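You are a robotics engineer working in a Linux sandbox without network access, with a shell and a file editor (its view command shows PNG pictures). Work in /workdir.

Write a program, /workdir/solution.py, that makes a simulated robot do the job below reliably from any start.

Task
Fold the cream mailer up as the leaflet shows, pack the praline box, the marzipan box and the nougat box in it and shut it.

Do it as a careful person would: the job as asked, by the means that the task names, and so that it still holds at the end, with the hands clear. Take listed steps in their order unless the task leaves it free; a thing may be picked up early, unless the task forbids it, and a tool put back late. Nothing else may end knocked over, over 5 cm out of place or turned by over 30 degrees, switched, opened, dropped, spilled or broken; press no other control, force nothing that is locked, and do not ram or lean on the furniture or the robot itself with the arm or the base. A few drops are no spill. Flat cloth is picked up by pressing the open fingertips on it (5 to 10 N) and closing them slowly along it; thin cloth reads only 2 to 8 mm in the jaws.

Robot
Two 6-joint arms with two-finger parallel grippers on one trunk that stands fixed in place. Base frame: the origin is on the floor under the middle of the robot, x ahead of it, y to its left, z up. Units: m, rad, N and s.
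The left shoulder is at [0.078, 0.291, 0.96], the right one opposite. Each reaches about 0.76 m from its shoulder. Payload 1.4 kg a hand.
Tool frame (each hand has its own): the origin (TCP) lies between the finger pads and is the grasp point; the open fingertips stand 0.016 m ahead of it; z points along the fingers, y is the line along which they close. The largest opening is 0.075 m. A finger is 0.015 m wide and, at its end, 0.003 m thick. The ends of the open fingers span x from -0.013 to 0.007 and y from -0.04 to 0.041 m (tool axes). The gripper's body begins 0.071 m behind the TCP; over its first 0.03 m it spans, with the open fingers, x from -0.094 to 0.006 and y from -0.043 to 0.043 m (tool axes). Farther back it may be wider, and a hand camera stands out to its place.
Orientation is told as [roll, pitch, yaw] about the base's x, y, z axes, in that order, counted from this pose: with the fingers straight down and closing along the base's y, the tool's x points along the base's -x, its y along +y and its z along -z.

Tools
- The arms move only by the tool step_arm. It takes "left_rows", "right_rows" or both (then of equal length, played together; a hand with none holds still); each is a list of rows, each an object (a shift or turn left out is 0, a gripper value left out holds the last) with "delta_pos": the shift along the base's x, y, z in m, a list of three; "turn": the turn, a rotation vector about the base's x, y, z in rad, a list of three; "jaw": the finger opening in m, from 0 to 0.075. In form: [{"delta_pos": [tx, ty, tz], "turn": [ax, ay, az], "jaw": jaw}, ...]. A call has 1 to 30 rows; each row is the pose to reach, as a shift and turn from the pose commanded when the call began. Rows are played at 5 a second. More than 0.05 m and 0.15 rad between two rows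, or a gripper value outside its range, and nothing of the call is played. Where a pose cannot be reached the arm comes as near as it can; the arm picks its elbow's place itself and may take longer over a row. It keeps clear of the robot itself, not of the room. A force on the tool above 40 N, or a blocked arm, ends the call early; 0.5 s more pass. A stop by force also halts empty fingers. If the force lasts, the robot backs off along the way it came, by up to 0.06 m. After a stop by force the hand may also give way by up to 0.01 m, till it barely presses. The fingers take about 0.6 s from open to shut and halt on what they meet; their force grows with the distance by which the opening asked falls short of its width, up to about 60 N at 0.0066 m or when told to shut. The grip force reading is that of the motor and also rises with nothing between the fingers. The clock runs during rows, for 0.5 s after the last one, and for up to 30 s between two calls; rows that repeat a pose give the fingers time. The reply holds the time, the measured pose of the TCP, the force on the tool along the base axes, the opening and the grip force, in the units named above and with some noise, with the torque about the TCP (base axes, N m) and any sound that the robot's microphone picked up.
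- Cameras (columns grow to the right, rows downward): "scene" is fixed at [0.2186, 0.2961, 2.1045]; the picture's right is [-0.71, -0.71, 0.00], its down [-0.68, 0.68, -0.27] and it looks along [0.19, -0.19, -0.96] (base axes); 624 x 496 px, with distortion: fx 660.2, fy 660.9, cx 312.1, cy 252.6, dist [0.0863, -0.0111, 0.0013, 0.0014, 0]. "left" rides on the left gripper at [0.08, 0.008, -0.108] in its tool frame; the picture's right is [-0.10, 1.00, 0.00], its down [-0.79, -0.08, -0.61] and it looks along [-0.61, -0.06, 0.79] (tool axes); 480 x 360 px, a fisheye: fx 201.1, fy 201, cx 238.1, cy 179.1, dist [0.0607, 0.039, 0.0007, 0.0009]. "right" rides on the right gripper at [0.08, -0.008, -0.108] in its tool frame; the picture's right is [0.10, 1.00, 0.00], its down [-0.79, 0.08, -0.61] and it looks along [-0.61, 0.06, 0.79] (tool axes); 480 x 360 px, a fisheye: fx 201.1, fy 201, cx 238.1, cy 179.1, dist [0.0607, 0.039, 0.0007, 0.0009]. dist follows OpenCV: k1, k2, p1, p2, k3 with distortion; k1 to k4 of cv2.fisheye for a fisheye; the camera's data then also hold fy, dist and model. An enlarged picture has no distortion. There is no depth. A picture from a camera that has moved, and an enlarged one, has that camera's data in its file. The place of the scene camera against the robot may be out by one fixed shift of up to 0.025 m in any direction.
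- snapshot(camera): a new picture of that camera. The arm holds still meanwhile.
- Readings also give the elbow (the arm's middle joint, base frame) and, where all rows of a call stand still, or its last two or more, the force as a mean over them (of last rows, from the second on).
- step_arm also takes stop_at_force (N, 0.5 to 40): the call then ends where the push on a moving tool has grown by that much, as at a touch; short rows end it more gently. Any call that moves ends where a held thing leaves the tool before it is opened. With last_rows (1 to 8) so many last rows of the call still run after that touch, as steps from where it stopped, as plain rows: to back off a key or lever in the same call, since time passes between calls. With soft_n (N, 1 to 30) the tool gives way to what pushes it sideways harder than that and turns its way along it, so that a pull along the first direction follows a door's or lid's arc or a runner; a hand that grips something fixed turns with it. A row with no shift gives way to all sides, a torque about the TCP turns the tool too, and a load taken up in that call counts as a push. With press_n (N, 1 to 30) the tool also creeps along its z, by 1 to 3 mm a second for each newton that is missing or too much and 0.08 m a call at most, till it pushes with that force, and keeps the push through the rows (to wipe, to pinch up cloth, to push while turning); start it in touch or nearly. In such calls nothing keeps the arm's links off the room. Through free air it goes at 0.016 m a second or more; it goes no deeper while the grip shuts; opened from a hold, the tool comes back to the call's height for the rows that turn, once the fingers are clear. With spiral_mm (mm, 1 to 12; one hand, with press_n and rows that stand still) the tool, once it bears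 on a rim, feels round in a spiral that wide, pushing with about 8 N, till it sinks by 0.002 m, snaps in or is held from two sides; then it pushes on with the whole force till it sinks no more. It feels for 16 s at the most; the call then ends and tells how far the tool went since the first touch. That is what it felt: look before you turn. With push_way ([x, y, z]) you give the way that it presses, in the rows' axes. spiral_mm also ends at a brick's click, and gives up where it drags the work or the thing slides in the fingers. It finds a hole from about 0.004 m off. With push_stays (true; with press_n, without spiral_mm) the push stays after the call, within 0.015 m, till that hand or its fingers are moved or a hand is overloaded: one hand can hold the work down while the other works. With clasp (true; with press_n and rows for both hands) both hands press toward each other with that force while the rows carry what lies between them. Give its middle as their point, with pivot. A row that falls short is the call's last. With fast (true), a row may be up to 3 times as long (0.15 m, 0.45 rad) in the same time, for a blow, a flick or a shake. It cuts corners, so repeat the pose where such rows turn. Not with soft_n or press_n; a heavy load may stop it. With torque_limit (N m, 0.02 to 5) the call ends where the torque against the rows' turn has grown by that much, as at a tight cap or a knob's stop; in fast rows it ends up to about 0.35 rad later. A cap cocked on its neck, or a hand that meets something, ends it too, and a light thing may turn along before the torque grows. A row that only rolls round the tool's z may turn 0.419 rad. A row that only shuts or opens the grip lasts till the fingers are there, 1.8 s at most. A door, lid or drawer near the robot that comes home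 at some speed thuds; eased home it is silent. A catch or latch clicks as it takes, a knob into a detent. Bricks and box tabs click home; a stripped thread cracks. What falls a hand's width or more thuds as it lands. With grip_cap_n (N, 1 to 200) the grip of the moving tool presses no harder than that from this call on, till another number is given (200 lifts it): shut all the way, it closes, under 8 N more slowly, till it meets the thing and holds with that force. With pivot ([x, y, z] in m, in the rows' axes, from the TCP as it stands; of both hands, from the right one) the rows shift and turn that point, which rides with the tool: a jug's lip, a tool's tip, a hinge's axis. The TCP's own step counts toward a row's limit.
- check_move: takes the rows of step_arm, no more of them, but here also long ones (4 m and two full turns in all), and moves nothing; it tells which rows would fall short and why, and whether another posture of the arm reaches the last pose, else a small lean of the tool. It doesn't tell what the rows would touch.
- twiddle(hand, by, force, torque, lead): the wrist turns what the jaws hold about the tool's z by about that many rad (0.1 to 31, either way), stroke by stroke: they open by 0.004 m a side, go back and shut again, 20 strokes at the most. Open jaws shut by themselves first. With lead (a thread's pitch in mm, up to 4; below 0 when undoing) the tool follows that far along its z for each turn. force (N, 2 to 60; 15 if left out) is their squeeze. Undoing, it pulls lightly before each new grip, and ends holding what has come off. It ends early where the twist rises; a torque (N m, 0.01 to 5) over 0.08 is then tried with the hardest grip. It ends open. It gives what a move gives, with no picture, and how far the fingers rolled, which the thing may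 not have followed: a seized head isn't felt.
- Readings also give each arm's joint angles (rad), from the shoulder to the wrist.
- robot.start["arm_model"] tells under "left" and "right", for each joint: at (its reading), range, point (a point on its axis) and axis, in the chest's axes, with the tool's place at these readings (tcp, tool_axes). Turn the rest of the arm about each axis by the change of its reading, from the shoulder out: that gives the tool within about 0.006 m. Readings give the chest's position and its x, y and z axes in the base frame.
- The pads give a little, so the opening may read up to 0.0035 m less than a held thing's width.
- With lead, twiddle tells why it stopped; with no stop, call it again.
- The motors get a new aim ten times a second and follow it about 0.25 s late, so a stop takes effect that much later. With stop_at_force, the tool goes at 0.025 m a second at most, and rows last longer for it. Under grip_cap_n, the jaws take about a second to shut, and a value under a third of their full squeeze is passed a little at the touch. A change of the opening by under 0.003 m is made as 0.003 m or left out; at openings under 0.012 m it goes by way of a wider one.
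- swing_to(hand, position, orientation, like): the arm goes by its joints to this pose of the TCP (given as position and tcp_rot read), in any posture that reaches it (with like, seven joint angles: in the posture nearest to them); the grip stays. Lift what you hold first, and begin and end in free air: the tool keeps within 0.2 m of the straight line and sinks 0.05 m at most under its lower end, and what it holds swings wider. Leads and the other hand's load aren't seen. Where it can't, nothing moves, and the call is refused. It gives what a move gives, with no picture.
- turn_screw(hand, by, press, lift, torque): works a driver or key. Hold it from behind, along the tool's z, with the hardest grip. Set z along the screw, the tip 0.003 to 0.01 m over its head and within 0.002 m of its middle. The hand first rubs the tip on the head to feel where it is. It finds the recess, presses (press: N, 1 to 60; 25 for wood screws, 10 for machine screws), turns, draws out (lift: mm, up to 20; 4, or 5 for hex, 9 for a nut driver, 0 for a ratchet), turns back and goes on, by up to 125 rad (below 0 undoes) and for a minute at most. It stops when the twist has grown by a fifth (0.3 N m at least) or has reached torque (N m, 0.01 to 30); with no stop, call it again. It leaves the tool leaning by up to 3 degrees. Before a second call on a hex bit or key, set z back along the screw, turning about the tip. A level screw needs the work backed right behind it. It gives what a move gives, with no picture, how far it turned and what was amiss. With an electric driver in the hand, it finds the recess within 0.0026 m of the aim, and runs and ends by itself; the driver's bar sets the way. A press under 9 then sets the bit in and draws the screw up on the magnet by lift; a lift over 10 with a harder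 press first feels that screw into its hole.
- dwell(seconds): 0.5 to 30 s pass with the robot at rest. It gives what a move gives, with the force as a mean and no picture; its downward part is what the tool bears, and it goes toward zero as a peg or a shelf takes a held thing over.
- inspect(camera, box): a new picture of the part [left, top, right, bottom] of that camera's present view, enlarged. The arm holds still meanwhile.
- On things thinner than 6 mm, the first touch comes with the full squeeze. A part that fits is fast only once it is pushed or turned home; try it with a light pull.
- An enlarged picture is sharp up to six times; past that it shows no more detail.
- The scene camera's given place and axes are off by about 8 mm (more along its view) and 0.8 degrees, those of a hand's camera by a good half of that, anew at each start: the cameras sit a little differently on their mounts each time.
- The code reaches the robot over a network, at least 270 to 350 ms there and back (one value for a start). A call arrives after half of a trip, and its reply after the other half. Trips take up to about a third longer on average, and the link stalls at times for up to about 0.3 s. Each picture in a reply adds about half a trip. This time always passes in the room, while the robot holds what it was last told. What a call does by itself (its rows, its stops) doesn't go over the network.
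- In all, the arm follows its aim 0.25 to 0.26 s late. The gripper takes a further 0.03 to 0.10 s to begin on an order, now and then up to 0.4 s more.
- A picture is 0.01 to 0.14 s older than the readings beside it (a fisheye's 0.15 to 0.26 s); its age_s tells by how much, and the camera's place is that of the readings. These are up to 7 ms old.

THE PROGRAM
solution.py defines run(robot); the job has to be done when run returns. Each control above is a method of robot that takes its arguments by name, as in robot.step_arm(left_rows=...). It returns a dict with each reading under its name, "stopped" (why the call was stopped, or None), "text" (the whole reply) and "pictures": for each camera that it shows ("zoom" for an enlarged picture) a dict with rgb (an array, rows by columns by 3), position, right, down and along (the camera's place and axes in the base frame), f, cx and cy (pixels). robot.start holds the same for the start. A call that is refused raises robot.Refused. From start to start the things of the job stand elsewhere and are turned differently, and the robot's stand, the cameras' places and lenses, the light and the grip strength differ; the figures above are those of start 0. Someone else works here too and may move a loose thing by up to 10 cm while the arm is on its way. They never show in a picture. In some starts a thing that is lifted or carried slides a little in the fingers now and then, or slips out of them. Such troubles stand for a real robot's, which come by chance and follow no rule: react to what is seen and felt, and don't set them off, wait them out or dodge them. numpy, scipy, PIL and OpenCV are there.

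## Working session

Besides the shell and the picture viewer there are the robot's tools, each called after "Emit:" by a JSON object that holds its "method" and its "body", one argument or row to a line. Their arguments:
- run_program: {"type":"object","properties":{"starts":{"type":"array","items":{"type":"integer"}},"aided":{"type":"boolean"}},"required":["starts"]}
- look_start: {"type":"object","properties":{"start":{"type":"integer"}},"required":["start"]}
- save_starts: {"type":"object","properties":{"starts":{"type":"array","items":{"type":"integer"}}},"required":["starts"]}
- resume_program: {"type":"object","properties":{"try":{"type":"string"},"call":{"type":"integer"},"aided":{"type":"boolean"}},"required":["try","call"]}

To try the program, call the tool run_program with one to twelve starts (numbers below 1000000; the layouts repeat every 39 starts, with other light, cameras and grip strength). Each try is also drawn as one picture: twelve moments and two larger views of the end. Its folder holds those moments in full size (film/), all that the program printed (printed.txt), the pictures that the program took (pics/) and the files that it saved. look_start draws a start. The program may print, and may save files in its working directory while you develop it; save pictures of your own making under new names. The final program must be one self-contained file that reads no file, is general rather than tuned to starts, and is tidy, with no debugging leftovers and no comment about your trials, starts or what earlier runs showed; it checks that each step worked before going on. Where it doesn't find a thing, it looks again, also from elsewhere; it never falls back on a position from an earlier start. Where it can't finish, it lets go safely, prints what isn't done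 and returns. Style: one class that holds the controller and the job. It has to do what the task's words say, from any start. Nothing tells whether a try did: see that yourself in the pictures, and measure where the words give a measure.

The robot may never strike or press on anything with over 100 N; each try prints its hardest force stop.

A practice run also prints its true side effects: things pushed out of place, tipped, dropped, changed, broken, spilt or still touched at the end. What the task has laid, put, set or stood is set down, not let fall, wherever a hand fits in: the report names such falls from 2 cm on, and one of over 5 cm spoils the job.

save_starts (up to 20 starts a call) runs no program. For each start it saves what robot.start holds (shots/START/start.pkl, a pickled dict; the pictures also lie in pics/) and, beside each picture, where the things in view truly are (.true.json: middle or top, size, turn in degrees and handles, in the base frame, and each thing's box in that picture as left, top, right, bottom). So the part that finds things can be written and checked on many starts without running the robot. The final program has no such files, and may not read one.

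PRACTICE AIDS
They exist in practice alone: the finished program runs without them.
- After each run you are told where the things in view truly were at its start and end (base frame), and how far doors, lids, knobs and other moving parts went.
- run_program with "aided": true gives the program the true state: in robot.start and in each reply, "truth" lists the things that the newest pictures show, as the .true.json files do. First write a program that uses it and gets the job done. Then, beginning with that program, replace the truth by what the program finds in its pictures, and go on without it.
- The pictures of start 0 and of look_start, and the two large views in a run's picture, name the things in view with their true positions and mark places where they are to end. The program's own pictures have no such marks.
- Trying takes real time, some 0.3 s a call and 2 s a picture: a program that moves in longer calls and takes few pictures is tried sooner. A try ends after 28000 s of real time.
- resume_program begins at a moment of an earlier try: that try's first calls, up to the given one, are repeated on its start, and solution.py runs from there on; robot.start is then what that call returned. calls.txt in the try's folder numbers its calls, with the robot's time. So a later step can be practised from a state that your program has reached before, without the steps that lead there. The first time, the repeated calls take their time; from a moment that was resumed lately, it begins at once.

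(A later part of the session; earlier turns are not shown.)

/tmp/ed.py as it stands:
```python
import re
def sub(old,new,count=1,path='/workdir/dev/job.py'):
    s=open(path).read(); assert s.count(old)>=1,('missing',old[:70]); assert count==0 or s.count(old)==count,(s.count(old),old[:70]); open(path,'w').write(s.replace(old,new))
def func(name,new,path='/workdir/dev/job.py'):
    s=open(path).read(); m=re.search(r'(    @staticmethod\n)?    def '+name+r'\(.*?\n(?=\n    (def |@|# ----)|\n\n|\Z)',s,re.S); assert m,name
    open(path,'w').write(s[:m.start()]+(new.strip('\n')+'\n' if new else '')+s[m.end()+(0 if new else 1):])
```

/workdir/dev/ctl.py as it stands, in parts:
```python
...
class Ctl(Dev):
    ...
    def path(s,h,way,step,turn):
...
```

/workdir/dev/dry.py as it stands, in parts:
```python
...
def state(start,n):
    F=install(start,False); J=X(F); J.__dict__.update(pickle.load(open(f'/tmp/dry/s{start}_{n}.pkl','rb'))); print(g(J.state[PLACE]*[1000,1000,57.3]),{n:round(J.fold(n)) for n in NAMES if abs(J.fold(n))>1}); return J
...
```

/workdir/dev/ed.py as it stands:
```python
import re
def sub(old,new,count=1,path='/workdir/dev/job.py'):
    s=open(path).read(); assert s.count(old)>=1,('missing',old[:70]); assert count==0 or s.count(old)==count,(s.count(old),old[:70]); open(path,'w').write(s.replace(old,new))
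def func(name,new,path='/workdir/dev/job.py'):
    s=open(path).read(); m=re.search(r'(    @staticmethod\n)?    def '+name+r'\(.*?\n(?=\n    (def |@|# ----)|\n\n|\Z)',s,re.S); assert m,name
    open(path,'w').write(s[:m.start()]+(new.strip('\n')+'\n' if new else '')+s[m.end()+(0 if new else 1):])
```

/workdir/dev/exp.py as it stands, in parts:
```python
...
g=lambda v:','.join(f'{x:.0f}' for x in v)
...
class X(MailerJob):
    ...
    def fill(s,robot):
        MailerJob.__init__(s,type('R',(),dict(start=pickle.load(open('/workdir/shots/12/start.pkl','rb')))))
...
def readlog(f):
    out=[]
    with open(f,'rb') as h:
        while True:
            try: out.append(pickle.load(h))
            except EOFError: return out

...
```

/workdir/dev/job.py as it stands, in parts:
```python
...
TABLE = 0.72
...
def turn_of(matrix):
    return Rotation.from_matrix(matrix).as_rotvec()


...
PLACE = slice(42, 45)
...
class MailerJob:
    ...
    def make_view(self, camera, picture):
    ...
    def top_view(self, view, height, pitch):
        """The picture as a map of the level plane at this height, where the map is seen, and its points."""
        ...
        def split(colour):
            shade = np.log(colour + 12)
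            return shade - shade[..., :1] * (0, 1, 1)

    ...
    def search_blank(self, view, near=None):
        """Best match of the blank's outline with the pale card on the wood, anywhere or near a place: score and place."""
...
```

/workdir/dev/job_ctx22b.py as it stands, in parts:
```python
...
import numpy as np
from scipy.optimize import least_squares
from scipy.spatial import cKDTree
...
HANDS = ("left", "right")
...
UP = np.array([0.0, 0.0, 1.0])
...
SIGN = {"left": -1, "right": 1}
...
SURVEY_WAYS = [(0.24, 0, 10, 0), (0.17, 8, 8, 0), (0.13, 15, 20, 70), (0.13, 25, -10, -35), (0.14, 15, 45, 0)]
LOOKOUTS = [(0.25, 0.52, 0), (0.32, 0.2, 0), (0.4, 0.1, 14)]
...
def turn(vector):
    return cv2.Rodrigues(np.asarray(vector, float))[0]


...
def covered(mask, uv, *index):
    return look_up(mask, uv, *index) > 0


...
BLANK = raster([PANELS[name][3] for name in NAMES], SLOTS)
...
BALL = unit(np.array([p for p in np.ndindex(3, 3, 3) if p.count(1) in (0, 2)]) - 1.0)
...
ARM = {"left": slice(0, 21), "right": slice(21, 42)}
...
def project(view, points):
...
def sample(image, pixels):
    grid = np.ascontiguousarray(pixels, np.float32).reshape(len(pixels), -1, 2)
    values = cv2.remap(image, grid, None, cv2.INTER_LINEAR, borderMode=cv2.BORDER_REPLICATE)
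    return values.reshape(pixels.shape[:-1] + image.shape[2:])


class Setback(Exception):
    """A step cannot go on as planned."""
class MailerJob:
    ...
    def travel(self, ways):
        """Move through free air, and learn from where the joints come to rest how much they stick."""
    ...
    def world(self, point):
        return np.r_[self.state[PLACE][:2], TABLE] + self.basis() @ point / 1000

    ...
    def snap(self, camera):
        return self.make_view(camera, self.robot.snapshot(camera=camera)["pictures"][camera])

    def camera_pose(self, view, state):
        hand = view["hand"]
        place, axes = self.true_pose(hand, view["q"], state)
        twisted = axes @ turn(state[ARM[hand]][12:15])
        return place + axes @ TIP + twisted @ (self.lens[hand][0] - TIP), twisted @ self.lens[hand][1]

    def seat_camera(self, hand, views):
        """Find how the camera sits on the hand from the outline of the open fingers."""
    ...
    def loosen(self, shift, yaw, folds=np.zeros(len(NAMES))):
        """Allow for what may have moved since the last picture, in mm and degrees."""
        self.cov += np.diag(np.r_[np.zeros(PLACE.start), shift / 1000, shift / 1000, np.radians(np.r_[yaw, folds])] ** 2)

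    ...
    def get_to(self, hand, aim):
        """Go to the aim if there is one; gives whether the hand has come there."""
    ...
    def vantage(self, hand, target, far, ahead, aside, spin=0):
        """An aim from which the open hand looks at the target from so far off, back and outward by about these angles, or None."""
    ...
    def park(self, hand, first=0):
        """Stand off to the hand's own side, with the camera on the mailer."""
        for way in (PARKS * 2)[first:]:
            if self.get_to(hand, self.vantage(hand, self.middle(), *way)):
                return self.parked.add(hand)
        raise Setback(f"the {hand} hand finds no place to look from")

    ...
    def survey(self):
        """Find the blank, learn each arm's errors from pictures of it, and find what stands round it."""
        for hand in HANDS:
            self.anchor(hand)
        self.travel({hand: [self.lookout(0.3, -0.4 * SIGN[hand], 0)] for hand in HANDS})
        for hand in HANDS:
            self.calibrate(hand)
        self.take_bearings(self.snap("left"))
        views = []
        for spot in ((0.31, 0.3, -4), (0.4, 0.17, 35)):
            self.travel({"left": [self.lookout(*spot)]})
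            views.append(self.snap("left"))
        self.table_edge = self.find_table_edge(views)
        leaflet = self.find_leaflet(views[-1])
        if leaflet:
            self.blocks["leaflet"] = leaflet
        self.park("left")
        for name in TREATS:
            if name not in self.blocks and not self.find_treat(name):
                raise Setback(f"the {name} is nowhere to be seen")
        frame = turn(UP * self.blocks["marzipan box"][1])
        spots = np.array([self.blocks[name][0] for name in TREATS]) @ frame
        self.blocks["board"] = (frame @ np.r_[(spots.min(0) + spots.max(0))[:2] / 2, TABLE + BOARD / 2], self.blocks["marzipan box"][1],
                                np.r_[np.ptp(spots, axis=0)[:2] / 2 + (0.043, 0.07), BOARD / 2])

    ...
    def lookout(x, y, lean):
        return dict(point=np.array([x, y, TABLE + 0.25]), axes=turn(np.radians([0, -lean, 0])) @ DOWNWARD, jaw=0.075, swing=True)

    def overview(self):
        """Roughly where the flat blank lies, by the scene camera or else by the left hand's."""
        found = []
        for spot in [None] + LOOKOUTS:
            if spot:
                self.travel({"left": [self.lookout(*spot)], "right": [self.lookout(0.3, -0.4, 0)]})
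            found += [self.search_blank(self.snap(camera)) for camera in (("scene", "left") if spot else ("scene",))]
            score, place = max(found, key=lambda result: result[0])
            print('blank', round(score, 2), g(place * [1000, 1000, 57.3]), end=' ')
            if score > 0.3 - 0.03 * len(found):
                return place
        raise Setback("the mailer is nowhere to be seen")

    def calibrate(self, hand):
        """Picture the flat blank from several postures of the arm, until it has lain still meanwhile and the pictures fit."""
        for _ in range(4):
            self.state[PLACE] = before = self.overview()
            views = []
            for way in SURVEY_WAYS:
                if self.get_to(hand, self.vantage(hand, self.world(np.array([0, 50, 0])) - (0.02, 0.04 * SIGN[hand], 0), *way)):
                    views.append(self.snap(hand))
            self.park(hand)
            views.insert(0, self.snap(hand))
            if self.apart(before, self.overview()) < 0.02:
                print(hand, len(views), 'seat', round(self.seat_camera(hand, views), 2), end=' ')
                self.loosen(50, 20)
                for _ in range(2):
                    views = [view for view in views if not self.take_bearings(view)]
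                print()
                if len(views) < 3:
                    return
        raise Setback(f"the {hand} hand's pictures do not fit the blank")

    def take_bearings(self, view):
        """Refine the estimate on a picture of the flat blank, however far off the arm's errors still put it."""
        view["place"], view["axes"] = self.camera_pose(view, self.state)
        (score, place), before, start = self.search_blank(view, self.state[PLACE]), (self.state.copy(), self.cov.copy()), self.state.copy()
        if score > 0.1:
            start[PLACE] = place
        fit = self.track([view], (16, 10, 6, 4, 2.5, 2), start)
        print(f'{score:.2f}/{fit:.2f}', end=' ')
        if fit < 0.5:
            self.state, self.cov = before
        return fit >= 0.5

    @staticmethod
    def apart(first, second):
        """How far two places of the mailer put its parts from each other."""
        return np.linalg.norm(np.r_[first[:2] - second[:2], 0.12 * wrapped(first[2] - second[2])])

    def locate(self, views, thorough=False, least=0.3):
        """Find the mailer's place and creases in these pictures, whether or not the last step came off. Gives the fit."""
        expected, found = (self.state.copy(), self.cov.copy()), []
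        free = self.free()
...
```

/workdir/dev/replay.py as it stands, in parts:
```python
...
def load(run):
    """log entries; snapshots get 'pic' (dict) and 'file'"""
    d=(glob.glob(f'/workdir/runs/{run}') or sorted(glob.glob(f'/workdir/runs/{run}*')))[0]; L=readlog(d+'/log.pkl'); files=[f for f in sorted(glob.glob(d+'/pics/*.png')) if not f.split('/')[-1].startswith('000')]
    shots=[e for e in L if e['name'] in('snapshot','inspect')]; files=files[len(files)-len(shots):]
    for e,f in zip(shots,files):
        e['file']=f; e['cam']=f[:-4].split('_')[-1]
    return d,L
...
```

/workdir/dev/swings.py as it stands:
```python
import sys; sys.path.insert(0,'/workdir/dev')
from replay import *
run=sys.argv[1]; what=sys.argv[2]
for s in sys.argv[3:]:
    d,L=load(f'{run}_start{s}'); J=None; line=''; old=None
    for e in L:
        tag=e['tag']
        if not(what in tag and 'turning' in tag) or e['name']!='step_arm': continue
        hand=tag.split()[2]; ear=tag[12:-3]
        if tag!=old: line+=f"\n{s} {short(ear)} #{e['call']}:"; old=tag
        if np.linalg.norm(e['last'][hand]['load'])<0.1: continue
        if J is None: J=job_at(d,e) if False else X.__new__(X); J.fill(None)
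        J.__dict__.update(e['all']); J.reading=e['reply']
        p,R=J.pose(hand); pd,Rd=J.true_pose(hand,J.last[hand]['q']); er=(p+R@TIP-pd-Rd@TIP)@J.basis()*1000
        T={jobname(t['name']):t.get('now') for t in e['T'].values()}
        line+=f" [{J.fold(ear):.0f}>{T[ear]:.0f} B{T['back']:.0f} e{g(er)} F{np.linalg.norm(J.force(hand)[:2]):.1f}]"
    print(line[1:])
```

```bash
cd /workdir && export OMP_NUM_THREADS=1 && cat dev/at.py; cat > /tmp/c6.py <<'EOF'
import sys; sys.path.insert(0,'/workdir/dev')
from exp import *
import json,glob
d='/workdir/runs/071_start31'; log=readlog(d+'/log.pkl')
J=X.__new__(X); J.fill(None); ims=[]
snaps=[e for e in log if e['name']=='snapshot']
files={int(f.split('/')[-1][:3]):f for f in glob.glob(d+'/pics/*right.png')}
es=[e for e in snaps if e['call'] in files]
last=[e for e in log if e['call']==es[5]['call']+3][0]
print('lens before',es[0]['all']['lens']['right'][0]*1000,'after',last['all']['lens']['right'][0]*1000,np.degrees(turn_of(last['all']['lens']['right'][1].T@es[0]['all']['lens']['right'][1])))
for e in es[:4]:
    J.__dict__.update(e['all']); f=files[e['call']]; pic=json.load(open(f[:-4]+'.json')); pic['rgb']=cv2.imread(f)[...,::-1]
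    row=[]
    for lens in (e['all']['lens'],last['all']['lens']):
        J.lens=lens; v=J.make_view('right',pic); c,seen,p=J.top_view(v,TABLE,0.005)
        print(e['call'],J.search_blank(v,J.state[PLACE]),J.search_blank(v),J.state[PLACE]*[1000,1000,57.3]); row.append(np.uint8(c*seen[...,None])[...,::-1])
    ims.append(np.hstack(row))
cv2.imwrite('/tmp/m.png',np.hstack(ims))
EOF
python3 /tmp/c6.py; sed -n '/    def seat_camera/,/    def edge_points/p' dev/job.py
```

```text
import sys; sys.path.insert(0,'/workdir/dev')
from exp import *
def at(run,call):
    e=[e for e in readlog((glob.glob(f'/workdir/runs/{run}') or sorted(glob.glob(f'/workdir/runs/{run}*')))[0]+'/log.pkl') if e['call']==call][0]
    J=X.__new__(X); J.fill(None); J.__dict__.update(e['all'])
    if e['name']=='step_arm': J.reading=e['reply']
    return J
lens before [  80.6   -7.4 -108.3] after [  79.2   -9.4 -112.1] [-0.   0.1  0.1]
33 (0.024280274286866188, array([ 0.4,  0.2, -0.8])) (0.03740967437624931, array([0.6, 0.1, 0.9])) [465. 115. -32.]
33 (0.023093992844223976, array([ 0.4,  0.2, -0.8])) (0.038099780678749084, array([0.4, 0.3, 2.9])) [465. 115. -32.]
39 (0.0, array([0., 0., 0.])) (0.027112998068332672, array([ 0.6,  0.1, -2.9])) [465. 115. -32.]
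39 (0.0, array([0., 0., 0.])) (0.027083374559879303, array([ 0.6,  0.1, -2.9])) [465. 115. -32.]
41 (0.0, array([0., 0., 0.])) (0.13614414632320404, array([0.7, 0.4, 1.6])) [465. 115. -32.]
41 (0.0, array([0., 0., 0.])) (0.13572128117084503, array([0.7, 0.4, 1.6])) [465. 115. -32.]
45 (0.019553247839212418, array([ 0.5,  0.1, -0.8])) (0.10016865283250809, array([0.7, 0.3, 0.2])) [465. 115. -32.]
45 (0.019985267892479897, array([ 0.5,  0.1, -0.8])) (0.1001664400100708, array([0.7, 0.3, 0.2])) [465. 115. -32.]
    def seat_camera(self, hand, views):
        """Find how the camera sits on the hand from the outline of the open fingers."""
        outline = []
        for s in (1, -1):
            outline += [(6.5, s * (37.5 + np.interp(z, (-40, -11, 16), (18.6, 6.6, 1.9))), z, 0, s, 0.3)
                        for z in range(13, -41, -2)]
            outline += [(np.interp(z, (-21, 0, 16), (-31.6, -18.1, -4.6)), s * 37.5, z, 0, -s, 0)
                        for z in np.arange(13, -21, -1.5)]
            outline += [(6.5, s * y, 14.5, 0, 0, 1) for y in (38.2, 38.5, 38.8, 39.1)]
        points, outward = np.split(np.array(outline) / 1000, 2, axis=1)
        image = np.mean([view["smooth"].max(2) for view in views], 0)
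        prior, change = 1 / np.array([0.005] * 3 + [0.004] * 3) ** 2, np.zeros(6)

        def seated(change):
            return self.mount[hand][0] + change[3:], turn(change[:3]) @ self.mount[hand][1]

        def pixels(change, points):
            return project(dict(views[0], **dict(zip(("place", "axes"), seated(change)))), points)

        shifts = np.stack(np.meshgrid(*[np.arange(-0.018, 0.0181, 0.0015)] * 3), -1).reshape(-1, 1, 3)
        inner, outer = (np.log(sample(image, pixels(change, points + d * outward - shifts)) + 15) for d in (-1.5, 1.5))
        change[3:] = shifts[np.argmax(np.minimum(outer - inner, 0.5).mean(1))]
        for reach in (4, 3, 2, 2):
            seen = pixels(change, points)
            normal, steps = unit(pixels(change, points + outward) - seen), np.arange(-reach - 1, reach + 1.1, 0.25)
            line = sample(image, seen[:, None] + steps[:, None] * normal[:, None])
            rise, steps = line[:, 8:] - line[:, :-8], steps[4:-4]
            best = np.argmax(rise / np.sqrt(line[:, :-8] + 20) * np.exp(-0.5 * (steps / (reach + 1)) ** 2), 1)
            found, clear, scale = seen + steps[best, None] * normal, rise.max(1) > 20, max(reach / 4, 0.4)
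            for _ in range(3):
                miss, *nudged = [((pixels(change + d, points) - found) * normal).sum(1)
                                 for d in np.r_[np.zeros((1, 6)), np.eye(6) * 1e-5]]
                jac, weight = (nudged - miss) / 1e-5, clear / (1 + (miss / scale) ** 2) ** 2 / scale ** 2 / 6
                change -= np.linalg.solve(jac * weight @ jac.T + np.diag(prior), jac @ (weight * miss) + prior * change)
        self.lens[hand] = seated(change)
        return np.mean(clear & (np.abs(miss) < 1))

    def edge_points(self, rots, shifts, eye, pick=slice(None)):
```

```bash
cd /workdir && awk '/raising the back wall/{f=1} f' runs/071_start20/out.txt | cut -c1-190 | head -44
```

```text
== #101 301s raising the back wall
back 162.0 [114.5 159.    0. ] [-0.9 -0.4  0. ] [-30. -38.   4.]
#103 l fit85 330,199,-110 e10,3,0 RLW47-0?
#105 peak  317s l=-30,-36,5 e=-0,1,1 r=1 F=0.7,0.9,-14.0 w=0   | 334,196,-110 RLW=47?
#107 r fit89 334,196,-110 e7,1,0 RLW47+2
#112 peak 162,-62,-15,-75,-75 344s r=112,-8,74 e=-1,-4,10 r=3 F=-6.9,0.2,-16.4 w=2   | 331,198,-111 LBE=-47 BW=152 RBE=-47 L=-51 RLW=-16
#113 peak 15 349s r=112,-8,73 e=-1,-4,9 r=3 F=-6.9,0.3,-16.6 w=2   | 331,198,-111 LBE=-53 BW=153 RBE=-53 L=-53 RLW=-16
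#114 peak 20 353s r=112,-9,68 e=-1,-5,4 r=3 F=-5.3,0.3,-15.7 w=2   | 331,198,-111 LBE=-70 BW=159 RBE=-70 L=-57 RLW=-18
#115 peak 162,-62,-15,-75,-75 382s r=112,-9,68 e=-1,-5,4 r=3 F=-5.0,0.3,-15.4 w=2   | 331,199,-110 LBE=-71 BW=159 RBE=-71 L=-58 RLW=-17
#121 l fit91 402,196,-91 e9,1,0 LBE-41-0? BW86+1 RBE-41+3 L-27-2
crease [420. 200. -92.] 75.0 [-40. -82.   4.] [-37.3 -48.6  79. ]
#124 peak  418s l=-39,-81,4 e=1,1,0 r=1 F=-0.3,-0.2,-13.5 w=0   | 404,196,-91 LBE=-41? BW=87 RBE=-41 L=-28 RLW=-2
#126 peak 75 426s r=112,-113,155 e=-1,1,-3 r=1 F=4.1,-5.2,3.3 w=2   | 368,193,-93 tilt66 FW=65 LBE=-41 BW=96 RBE=-41 L=-27 RLW=-2
#133 lr fit88 404,195,-90 e9,2,1 FW26-1? LBE-41+0 BW88+1? RBE-41+1 L-28-1
== #133 448s raising the front wall
front [0.4 0.9 0. ] 76 112 hold [ 64. -12.   4.] [ 38.3 -33.3  86.2]
#135 r fit76 404,195,-90 e7,2,1 FW26-1 LBE-41+0? BW88-0 RBE-41+1 L-28-1
#137 peak  464s r=67,-15,3 e=3,-3,-1 r=1 F=-0.1,-1.7,-14.6 w=0   | 405,195,-90 FW=26 LBE=-41? BW=88 RBE=-41 L=-28
#139 l fit69 405,195,-90 e8,0,0 FW26-1 LBE-41+1? BW88-1 RBE-41+1 L-28+1
#141 peak 76 477s l=-29,-71,49 e=1,-3,-2 r=1 F=-0.3,2.8,1.3 w=32   | 405,195,-90 FW=71 LBE=-41? BW=88 RBE=-41 L=-28
#146 peak  495s l=-30,-37,44 e=0,1,1 r=0 F=-0.0,-0.5,-5.7 w=2   | 406,195,-90 FW=112 LBE=-41 BW=88 RBE=-41 L=-28
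#152 lr fit84 408,197,-90 e8,3,1 FW60-4? LBE-41+1 BW87+0? RBE-41+1 L-28-1
== #152 511s holding the front wall for the right side
#155 l fit79 408,197,-90 e9,2,0 FW60+2 LBE-41+1? BW87-0 RBE-41-0 L-28+0
#163 lr fit83 454,227,-90 e10,3,0 FW62-3? LBE-41+1? BW82-0? RBE-41+1 L-30+0
side [395. 190. -90.] [-61.5 -99.4   0. ] [0.4 0.9 0. ]
#165 l fit67 454,227,-90 e9,0,-0 FW62+2 LBE-41+0 BW82-1 RBE-41+1? L-30+1
#172 r fit89 389,191,-89 e7,4,0 FW87+0 LBE-40+0 BW81-1 RBE-41+1? L-31+1
== #172 603s turning the right front ear in
swing right front ear 77 62,-37,69 62,-37,69 78,-18,60 78,-18,60 79,0,62 79,0,62 78,18,60 78,18,60
#174 r fit71 389,191,-89 e6,3,0 FW87-1 LBE-40+0 BW81+0 RBE-41+2? L-31-0?
#180 peak 156 626s r=49,-34,37 e=-1,0,1 r=0 F=0.1,-0.8,0.3 w=0   | 389,191,-89 FW=87 LBE=-40 BW=81 RFE=156 RBE=-41 L=-31?
#183 r fit83 389,191,-89 e8,3,0 FW87+0 LBE-40+1 BW81-1 RFE85-4 RBE-41+1? L-31+1
== #183 634s turning the right back ear in
swing right back ear 100 64,-0,77 64,19,75 64,19,75 64,19,75 47,-20,86 47,-20,86 47,-20,86 47,-20,86 47,-20,86 62,-37,69
#185 r fit82 389,191,-89 e5,3,0 FW87+0 LBE-40+1 BW81-0 RFE85-3? RBE-41+1 L-31-0
#205 peak 156,77 679s r=46,44,55 e=-4,1,6 r=1 F=-3.5,-0.4,-1.9 w=0   | 383,198,-89 FW=88 LBE=-40 BW=126 RFE=85 RBE=-2 L=-24 RLW=-125
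#208 r fit50 383,198,-89 e9,1,0 FW88+0 LBE-40+1 BW126-53 RFE85-4 RBE-2+94? L-25-11 RLW-73+71?
== #208 687s rolling the right side up
swing back 77 91,-0,41 91,16,39 91,16,39
#210 r fit27 383,198,-89 e9,1,0 FW88+0 LBE-40+1 BW126-53 RFE85-4? RBE-2+94 L-25-11 RLW-73+71
#214 peak 98 705s r=122,77,106 e=-0,-1,-1 r=0 F=-0.6,0.1,0.0 w=0   | 383,198,-89 FW=89 LBE=-40 BW=126 RFE=85? RBE=-2 L=-25 RLW=-73
#217 r fit50 383,197,-89 e9,2,0 FW89+0 LBE-40+1 BW126-40 RFE85-4 RBE-2+94? L-25-10 RLW-73+79?
#219 r fit54 383,197,-89 e8,2,0 FW88+2 LBE-40+1 BW126-30 RFE85-4 RBE-2+102? L-25+16 RLW-73+88?
```

View /tmp/m.png

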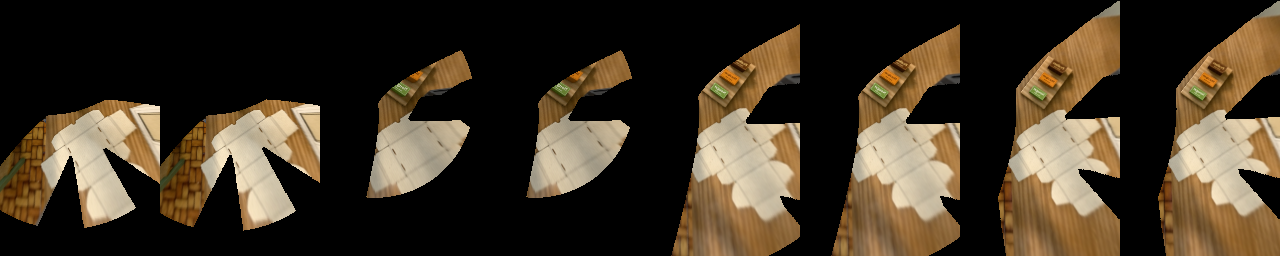

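```bash
cd /workdir && export OMP_NUM_THREADS=1 && cat dev/ang.py | head -20; python3 dev/ang.py 071_start20 185 206 BW,RBE,L,RLW 2>&1 | cut -c1-150 | tail -24; python3 dev/swings.py 071 back 17 18 21 23 25 26 27 29 30 2>&1 | cut -c1-200 | head -30
```

```text
import sys; sys.path.insert(0,'/workdir/dev')
from replay import *
d,L=load(sys.argv[1]); a,b=int(sys.argv[2]),int(sys.argv[3]); t=0; old=None
pick=sys.argv[4].split(',') if len(sys.argv)>4 else None
for e in L:
    t=e['reply'].get('clock',t)
    if a<=e['call']<=b and e['name'][:4] in('step','dwel'):
        T=e['reply'].get('truth',[]); s=' '.join(f"{short(x['name'])}={x['now']:.0f}" for x in T if abs(x.get('now',0))>1 and (not pick or short(x['name']) in pick))
        r=e['reply']; w=f"w={r['left_width']*1000:.0f},{r['right_width']*1000:.0f} g={r['left_grip_force']:.0f},{r['right_grip_force']:.0f}"
        if s!=old: print(e['call'],f'{t:.0f}',s,w,'CLICK' if 'click' in r['text'] else '')
        old=s
186 647 RBE=-41 BW=81 L=-31 w=2,0 g=56,43 
187 649 RBE=-27 BW=83 w=2,0 g=56,44 
188 651 RBE=-9 BW=92 w=2,0 g=56,44 
189 653 RBE=-2 BW=99 w=2,0 g=56,43 
190 655 RBE=11 BW=102 w=2,0 g=56,43 
191 658 RBE=11 RLW=-1 w=2,0 g=56,43 
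192 659 RBE=11 RLW=-6 w=2,0 g=56,43 
193 661 RBE=11 RLW=-11 L=-34 w=2,0 g=56,43 
194 662 RBE=11 RLW=-12 L=-37 w=2,0 g=56,44 
195 664 RBE=1 RLW=-40 L=-29 w=2,0 g=57,43 
196 665 RLW=-54 L=-30 BW=135 w=2,0 g=56,43 
197 667 RLW=-56 L=-30 BW=134 w=2,0 g=56,43 
198 668 RBE=-2 RLW=-113 BW=136 L=-32 w=2,0 g=56,43 
199 670 RBE=-2 RLW=-114 BW=135 L=-32 w=2,0 g=56,44 
200 671 RBE=-2 RLW=-113 BW=129 L=-27 w=2,0 g=56,43 
201 673 RBE=-2 RLW=-122 BW=126 L=-23 w=2,0 g=56,43 
202 675 RLW=-123 RBE=-2 BW=126 L=-23 w=2,0 g=56,43 
203 676 RLW=-124 RBE=-2 BW=126 L=-23 w=2,0 g=56,43 
204 677 RLW=-125 RBE=-2 BW=126 L=-23 w=2,0 g=56,43 
205 679 RLW=-125 RBE=-2 BW=126 L=-24 w=2,0 g=56,43 
206 684 RLW=-73 RBE=-2 L=-24 w=2,0 g=56,43 
17 RBE #187: [-21>-9 B87 e-1,0,-1 F1.2] [-10>8 B94 e-2,-3,-1 F1.6] [10>19 B97 e1,1,-0 F1.1] [31>19 B97 e3,13,3 F3.4] [52>20 B98 e2,11,4 F5.1] [52>20 B101 e2,8,2 F5.9] [52>20 B110 e1,10,7 F6.6] [73>19 
17 LBE #280: [-23>12 B88 e0,-2,1 F0.9] [9>52 B88 e-0,-1,-4 F1.0] [51>95 B88 e0,-0,1 F1.4] [93>140 B89 e0,3,2 F1.1] [135>159 B89 e-2,2,1 F0.6]
18 RBE #180: [-38>-18 B83 e0,-1,-6 F0.7] [-27>4 B84 e-1,-2,1 F1.2] [-6>21 B84 e-0,-1,1 F0.8] [16>41 B84 e-0,1,1 F1.2] [37>66 B85 e-2,-1,1 F1.1] [59>81 B85 e2,2,-2 F0.6] [81>104 B82 e2,1,1 F1.9] [102>1
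18 LBE #268: [-37>-0 B89 e1,-3,-3 F1.0] [-5>42 B89 e1,-2,-5 F0.8] [38>80 B89 e-1,-0,0 F1.5] [81>122 B80 e2,0,2 F0.8] [124>148 B76 e-1,1,1 F1.3]
21 RBE #210: [-38>-22 B87 e-2,1,2 F0.7] [-28>1 B91 e-1,-4,-7 F1.0] [-6>12 B93 e-1,1,0 F0.9] [16>30 B95 e1,4,0 F1.3] [37>45 B94 e4,9,4 F3.1] [59>49 B93 e2,6,3 F4.1] [59>36 B89 e-8,-15,-2 F0.1] [80>36 B
21 LBE #312: [-39>-6 B86 e3,-3,-1 F0.9] [-6>39 B86 e1,-1,-3 F1.4] [37>82 B86 e0,1,1 F1.0] [80>126 B83 e2,2,1 F0.9] [124>151 B76 e-2,3,2 F1.4]
23 RBE #159: [-40>-21 B86 e-0,0,-1 F0.8] [-29>3 B89 e-0,-6,-7 F1.0] [-8>-5 B89 e-2,-1,0 F0.5] [-8>16 B90 e-0,-1,0 F0.6] [14>31 B91 e-1,2,1 F1.0] [36>39 B94 e3,8,3 F2.7] [58>43 B94 e1,6,2 F3.6] [58>90 
23 LBE #237: [-39>2 B91 e0,-4,-4 F0.7] [-7>38 B91 e0,1,1 F1.2] [37>83 B91 e1,0,0 F0.7] [80>127 B91 e1,2,3 F0.3] [123>158 B91 e-1,3,0 F0.8]
25 RBE #180: [-37>-16 B84 e1,-4,-3 F0.4] [-26>-0 B88 e-1,-2,-4 F0.4] [-5>23 B88 e-1,-1,-0 F0.7] [17>37 B94 e-2,2,4 F1.7] [38>38 B94 e4,14,4 F3.9] [59>39 B94 e4,11,3 F5.8] [59>80 B88 e-12,-23,3 F0.6] [
25 LBE #257: [-39>-2 B90 e2,-4,-3 F1.2] [-6>38 B90 e0,-1,-3 F1.4] [37>80 B90 e0,0,2 F1.1] [80>124 B90 e-0,1,-1 F0.7] [124>157 B90 e-1,1,2 F2.0]
26 RBE #167: [-33>-14 B81 e1,-1,-4 F0.6] [-23>7 B82 e-0,-4,-3 F0.5] [-2>22 B82 e-2,1,0 F1.0] [19>47 B83 e-1,-2,2 F1.3] [40>69 B83 e-3,-1,2 F1.1] [61>84 B83 e2,4,-1 F0.9] [82>109 B80 e0,1,-1 F1.2] [103
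26 LBE #282: [-33>-3 B88 e3,-1,-0 F1.2] [-1>45 B88 e3,-1,-3 F0.5] [41>81 B88 e-1,1,-1 F1.1] [83>130 B89 e2,2,2 F0.2] [125>159 B89 e-2,2,1 F1.6]
27 RBE #166: [-40>-23 B84 e-2,3,2 F1.0] [-29>5 B87 e-1,-5,-3 F1.2] [-7>16 B87 e-1,-0,-2 F0.7] [14>36 B91 e0,-0,1 F1.1] [36>41 B94 e3,11,3 F2.5] [58>63 B93 e-2,-4,-2 F2.6] [58>86 B90 e-1,-4,-0 F0.4] [8
27 LBE #232: [-41>-10 B91 e1,-1,-0 F0.5] [-8>42 B91 e1,-4,-6 F0.9] [36>77 B91 e-2,1,0 F1.3] [79>126 B91 e0,1,1 F1.4] [123>159 B91 e-1,1,1 F1.4]
29 RBE #160: [-34>-12 B85 e-1,-1,-3 F1.1] [-24>6 B89 e-1,-3,-0 F1.6] [-3>22 B90 e-2,1,0 F0.6] [19>37 B94 e-1,2,1 F1.4] [40>63 B93 e-0,-3,1 F1.0] [61>81 B93 e1,4,0 F2.0] [82>106 B82 e-2,-1,0 F0.2] [103
29 LBE #230: [-35>0 B88 e0,-1,-0 F0.8] [-3>44 B88 e1,-0,-1 F1.0] [39>83 B88 e-1,1,1 F1.1] [82>127 B89 e1,2,1 F1.2] [124>158 B89 e-1,2,2 F1.0] [156>156 B89 e-1,1,1 F0.9]
30 RBE #166: [-41>-26 B87 e1,-2,-1 F0.5] [-30>-10 B88 e-1,-1,-1 F0.6] [-8>12 B88 e-2,2,2 F0.7] [13>33 B88 e1,1,-0 F1.1] [35>59 B88 e-2,0,1 F1.5] [57>78 B88 e2,3,1 F1.6] [79>103 B83 e2,-2,-2 F1.5] [101
30 LBE #266: [-40>-6 B90 e2,-2,-1 F0.8] [-7>40 B90 e2,-1,-3 F0.7] [36>78 B90 e-1,1,1 F0.8] [80>124 B90 e1,1,2 F0.5] [123>157 B90 e-1,2,1 F0.7]
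```

```bash
cd /workdir && export OMP_NUM_THREADS=1 && cat > /tmp/c7.py <<'EOF'
import sys; sys.path.insert(0,'/workdir/dev')
from exp import *
import json,glob
np.set_printoptions(precision=3,suppress=True)
d='/workdir/runs/071_start31'; log=readlog(d+'/log.pkl')
J=X.__new__(X); J.fill(None)
print([ (e['call'],e['name'][:4]) for e in log[20:46]])
print([f.split('/')[-1] for f in sorted(glob.glob(d+'/pics/*right.png'))[:8]])
files=sorted(glob.glob(d+'/pics/*right.png'))[1:7]
for f in files:
    c=int(f.split('/')[-1][:3]); pic=json.load(open(f[:-4]+'.json')); pic['rgb']=cv2.imread(f)[...,::-1]
    e=[e for e in log if e['call']==c][0]; J.__dict__.update(e['all']); v=J.make_view('right',pic)
    print(c,e['name'],'json',np.array(pic['position']),'mine',v['place'],'q',v['q'],'read',np.array(J.reading['right_joint angles']),'last',J.last['right']['q'])
print(J.state[ARM['right']]); print(J.mount['right'],J.mount['left'])
EOF
python3 /tmp/c7.py
```

```text
[(21, 'snap'), (22, 'step'), (23, 'snap'), (24, 'step'), (25, 'snap'), (26, 'step'), (27, 'snap'), (28, 'step'), (29, 'snap'), (30, 'step'), (31, 'snap'), (32, 'step'), (33, 'snap'), (34, 'snap'), (35, 'snap'), (36, 'step'), (37, 'snap'), (38, 'step'), (39, 'snap'), (40, 'step'), (41, 'snap'), (42, 'step'), (43, 'snap'), (44, 'step'), (45, 'snap'), (46, 'step')]
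['000_right.png', '028_right.png', '030_right.png', '033_right.png', '036_right.png', '039_right.png', '041_right.png', '045_right.png']
28 step_arm json [ 0.325 -0.02   1.033] mine [ 0.325 -0.02   1.033] q [0.611 0.652 1.114 0.997 1.376 0.633] read [ 0.794  0.826  0.     1.204  0.684  1.511 -0.415] last [0.924 1.033 0.809 1.022 1.915 1.488]
30 step_arm json [0.326 0.043 0.978] mine [0.326 0.042 0.978] q [0.728 0.877 0.916 1.009 1.55  0.733] read [0.925 1.04  0.    0.798 1.028 1.915 1.485] last [ 0.461  0.668  1.832 -0.02   1.018  0.653]
33 snapshot json [ 0.39  -0.04   0.916] mine [ 0.389 -0.04   0.916] q [ 0.796  0.829  1.196  0.687  1.512 -0.413] read [0.436 0.496 0.    1.559 0.572 1.079 0.567] last [0.437 0.495 1.549 0.578 1.077 0.57 ]
36 step_arm json [0.301 0.18  0.919] mine [0.299 0.177 0.922] q [0.924 1.037 0.802 1.028 1.913 1.487] read [0.436 0.496 0.    1.559 0.572 1.079 0.567] last [0.611 0.648 1.115 0.997 1.378 0.631]
39 snapshot json [ 0.334 -0.063  0.874] mine [ 0.333 -0.068  0.876] q [ 0.462  0.673  1.828 -0.015  1.025  0.656] read [0.728 0.883 0.    0.906 1.014 1.546 0.73 ] last [0.731 0.878 0.917 1.006 1.551 0.735]
41 snapshot json [ 0.337 -0.082  0.995] mine [ 0.337 -0.086  0.997] q [0.436 0.497 1.555 0.574 1.079 0.569] read [ 0.794  0.826  0.     1.19   0.688  1.508 -0.417] last [ 0.793  0.823  1.194  0.687  1.514 -0.417]
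[0. 0. 0. 0. 0. 0. 0. 0. 0. 0. 0. 0. 0. 0. 0. 0. 0. 0. 0. 0. 0.]
(array([ 0.081, -0.007, -0.108]), array([[ 0.099, -0.787, -0.609],
       [ 0.995,  0.077,  0.061],
       [-0.001, -0.612,  0.791]])) (array([ 0.08 ,  0.007, -0.108]), array([[-0.098, -0.787, -0.609],
       [ 0.995, -0.077, -0.06 ],
       [-0.   , -0.612,  0.791]]))
```

```bash
cd /workdir && export OMP_NUM_THREADS=1 && cat > /tmp/e2.py <<'EOF'
import sys; sys.path.insert(0,'/workdir/dev')
from ed import *
func("overview",'''
    def overview(self):
        """Roughly where the flat blank lies, by the scene camera or else by the left hand's, and by which."""
        found = []
        for spot in [None] + LOOKOUTS:
            if spot:
                self.travel({"left": [self.lookout(*spot)], "right": [self.lookout(0.3, -0.4, 0)]})
            for camera in ("scene", "left") if spot else ("scene",):
                found.append((*self.search_blank(self.snap(camera)), camera))
                score, *result = max(found, key=lambda result: result[0])
                print('blank', round(score, 2), g(result[0] * [1000, 1000, 57.3]), end=' ')
                if score > 0.3 - 0.03 * len(found):
                    return result
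        raise Setback("the mailer is nowhere to be seen")
''')
func("calibrate",'''
    def calibrate(self, hand):
        """Picture the flat blank from several postures of the arm, until it has lain still meanwhile and the pictures fit."""
        for _ in range(4):
            (before, camera), views = self.overview(), []
            self.state[PLACE] = before
            for way in SURVEY_WAYS:
                if self.get_to(hand, self.vantage(hand, self.world(np.array([0, 50, 0])) - (0.02, 0.04 * SIGN[hand], 0), *way)):
                    views.append(self.snap(hand))
            self.park(hand)
            views.insert(0, self.snap(hand))
            after, second = self.overview()
            if self.apart(before, after) < (0.02 if camera == second else 0.05):
                print(hand, len(views), 'seat', round(self.seat_camera(hand, views), 2), end=' ')
                self.loosen(50, 20)
                self.square_wrist(hand, views)
                for _ in range(2):
                    views = [view for view in views if not self.take_bearings(view)]
                print()
                if len(views) < 3:
                    return
        raise Setback(f"the {hand} hand's pictures do not fit the blank")

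    def square_wrist(self, hand, views):
        """Find roughly by how much the wrist's readings are out: so that all these pictures show pale card where the blank lies."""
        def misfit(guess):
            state = self.state.copy()
            state[wrist], state[PLACE] = guess[:3], state[PLACE] + guess[3:] * (0.3, 0.3, 0.7)
            points, total = spots @ turn(UP * state[PLACE][2]).T + np.r_[state[PLACE][:2], TABLE], 0.0
            for view, pale in zip(views, maps):
                seen = sample(pale, project(dict(view, **dict(zip(("place", "axes"), self.camera_pose(view, state)))), points)[None])[0]
                total += seen[card].mean() - seen[~card].mean()
            return guess @ guess - total / len(views)

        spots = np.array(list(product(np.arange(-0.28, 0.29, 0.012), np.arange(-0.18, 0.34, 0.012), [0])))
        spots = spots[covered(BLANK, spots[:, None, :2] + 0.045 * BALL[:, :2]).any(1)]
        card, wrist, maps = covered(BLANK, spots), slice(ARM[hand].start + 3, ARM[hand].start + 6), []
        for view in views:
            pale = np.log((view["smooth"][..., 2] + 6) / (view["smooth"][..., 0] + 6))
            middle = np.mean(np.percentile(pale[view["free"] > 0], (20, 85)))
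            maps.append(cv2.GaussianBlur(np.float32(np.clip((pale - middle) / 0.15, -1, 1) * view["free"]), (0, 0), 2))
        guess = min((np.r_[way, 0, 0, 0] for way in product((0, -0.1, 0.1, -0.2, 0.2), (0, -0.1, 0.1), (0, -0.1, 0.1, -0.2, 0.2))), key=misfit)
        guess = minimize(misfit, guess, method="Nelder-Mead", options=dict(initial_simplex=guess + 0.05 * np.eye(7, 6), maxfev=250)).x
        print('wrist', g(guess * 100), round(misfit(guess), 2), round(misfit(0 * guess), 2), end=' ')
        self.state[wrist] = guess[:3]
        self.state[PLACE] += guess[3:] * (0.3, 0.3, 0.7)
''')
sub("import least_squares","import least_squares, minimize")
EOF
python3 /tmp/e2.py && cat > /tmp/c8.py <<'EOF'
import sys; sys.path.insert(0,'/workdir/dev')
from exp import *
import json,glob,time
np.set_printoptions(precision=3,suppress=True)
for run in sys.argv[1:]:
  d='/workdir/runs/'+run; log=readlog(d+'/log.pkl')
  for hand in HANDS:
    J=X.__new__(X); J.fill(None); J.__dict__.update(log[0]['all']); J.T={}
    scene=[e for e in log if e['name']=='snapshot'][1]; J.state[PLACE]=[e for e in log if e['state'][42]>0][0]['state'][PLACE]
    files=sorted(glob.glob(d+f'/pics/*{hand}.png'))[1:]; views=[]
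    for f in files:
        pic=json.load(open(f[:-4]+'.json')); pic['rgb']=cv2.imread(f)[...,::-1].copy()
        J.reading=dict(J.reading,left_width=.075,right_width=.075)
        J.last[hand]=dict(J.last[hand],q=J.chain[hand]['rest']); v=J.make_view(hand,pic); views.append(v)
        if len(views)==6: break
    views=views[-1:]+views[:-1]
    J.seat_camera(hand,views); J.loosen(50,20); t=time.time(); print(run[-7:],hand[0],end=' '); J.square_wrist(hand,views); print(f'{time.time()-t:.1f}s',end=' ')
    for _ in range(2): views=[v for v in views if not J.take_bearings(v)]
    print('->',g(J.state[ARM[hand]][:6]*100),'| was',g(log[min(len(log)-1,120)]['state'][ARM[hand]][:6]*100))
EOF
python3 /tmp/c8.py 071_start31 071_start17 071_start20 071_start25 2>&1 | cut -c1-220
```

```text
start31 l wrist 3,-1,-5,5,-3,0 -1.22 -0.94 0.4s 0.36/0.92 0.43/0.95 0.35/0.96 0.17/0.94 0.39/0.97 0.13/0.90 -> 0,-0,0,2,-2,-4 | was 0,0,-0,2,-2,-4
start31 r wrist 16,3,-8,-3,-8,4 -1.17 -0.51 0.4s 0.49/0.94 0.29/0.94 0.22/0.97 0.25/0.94 0.42/0.94 0.14/0.89 -> 0,1,1,11,2,-4 | was 0,0,0,0,0,0
start17 l wrist -3,2,0,1,11,-1 -1.01 -0.73 0.5s 0.14/0.87 0.46/0.84 0.33/0.93 0.28/0.96 0.23/0.94 0.28/0.95 -> 0,0,1,-3,2,1 | was 1,0,1,-3,2,1
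start17 r wrist 8,4,-8,-7,9,2 -0.95 -0.48 0.5s 0.36/0.94 0.12/0.98 0.22/0.95 0.25/0.94 0.27/0.92 0.25/0.89 -> 0,0,1,6,2,-6 | was -1,1,0,6,2,-6
start20 l wrist -3,-0,-1,-2,-10,2 -1.39 -0.77 0.5s 0.55/0.88 0.50/0.90 0.41/0.90 0.32/0.83 0.35/0.96 0.08/0.83 -> 0,-0,0,-3,-0,1 | was -0,1,-0,-3,-1,0
start20 r wrist -0,-2,0,-4,-11,5 -1.23 -0.79 0.5s 0.37/0.97 0.37/0.97 0.30/0.99 0.28/0.96 0.39/0.95 0.12/0.93 -> 0,1,0,-3,-2,0 | was -0,2,-0,-4,-2,-1
start25 l wrist -2,4,-2,-2,5,2 -1.17 -0.93 0.4s 0.22/0.94 0.37/0.87 0.48/0.96 0.40/0.98 0.32/0.94 0.41/0.99 -> 0,1,-1,-2,4,-2 | was -0,2,-1,-3,4,-2
start25 r wrist -3,-1,-5,-1,1,6 -1.35 -1.07 0.5s 0.48/0.98 0.50/0.99 0.40/0.99 0.34/0.99 0.44/0.94 0.19/0.95 -> 0,0,1,-6,-2,-3 | was 0,1,0,-6,-2,-3
```

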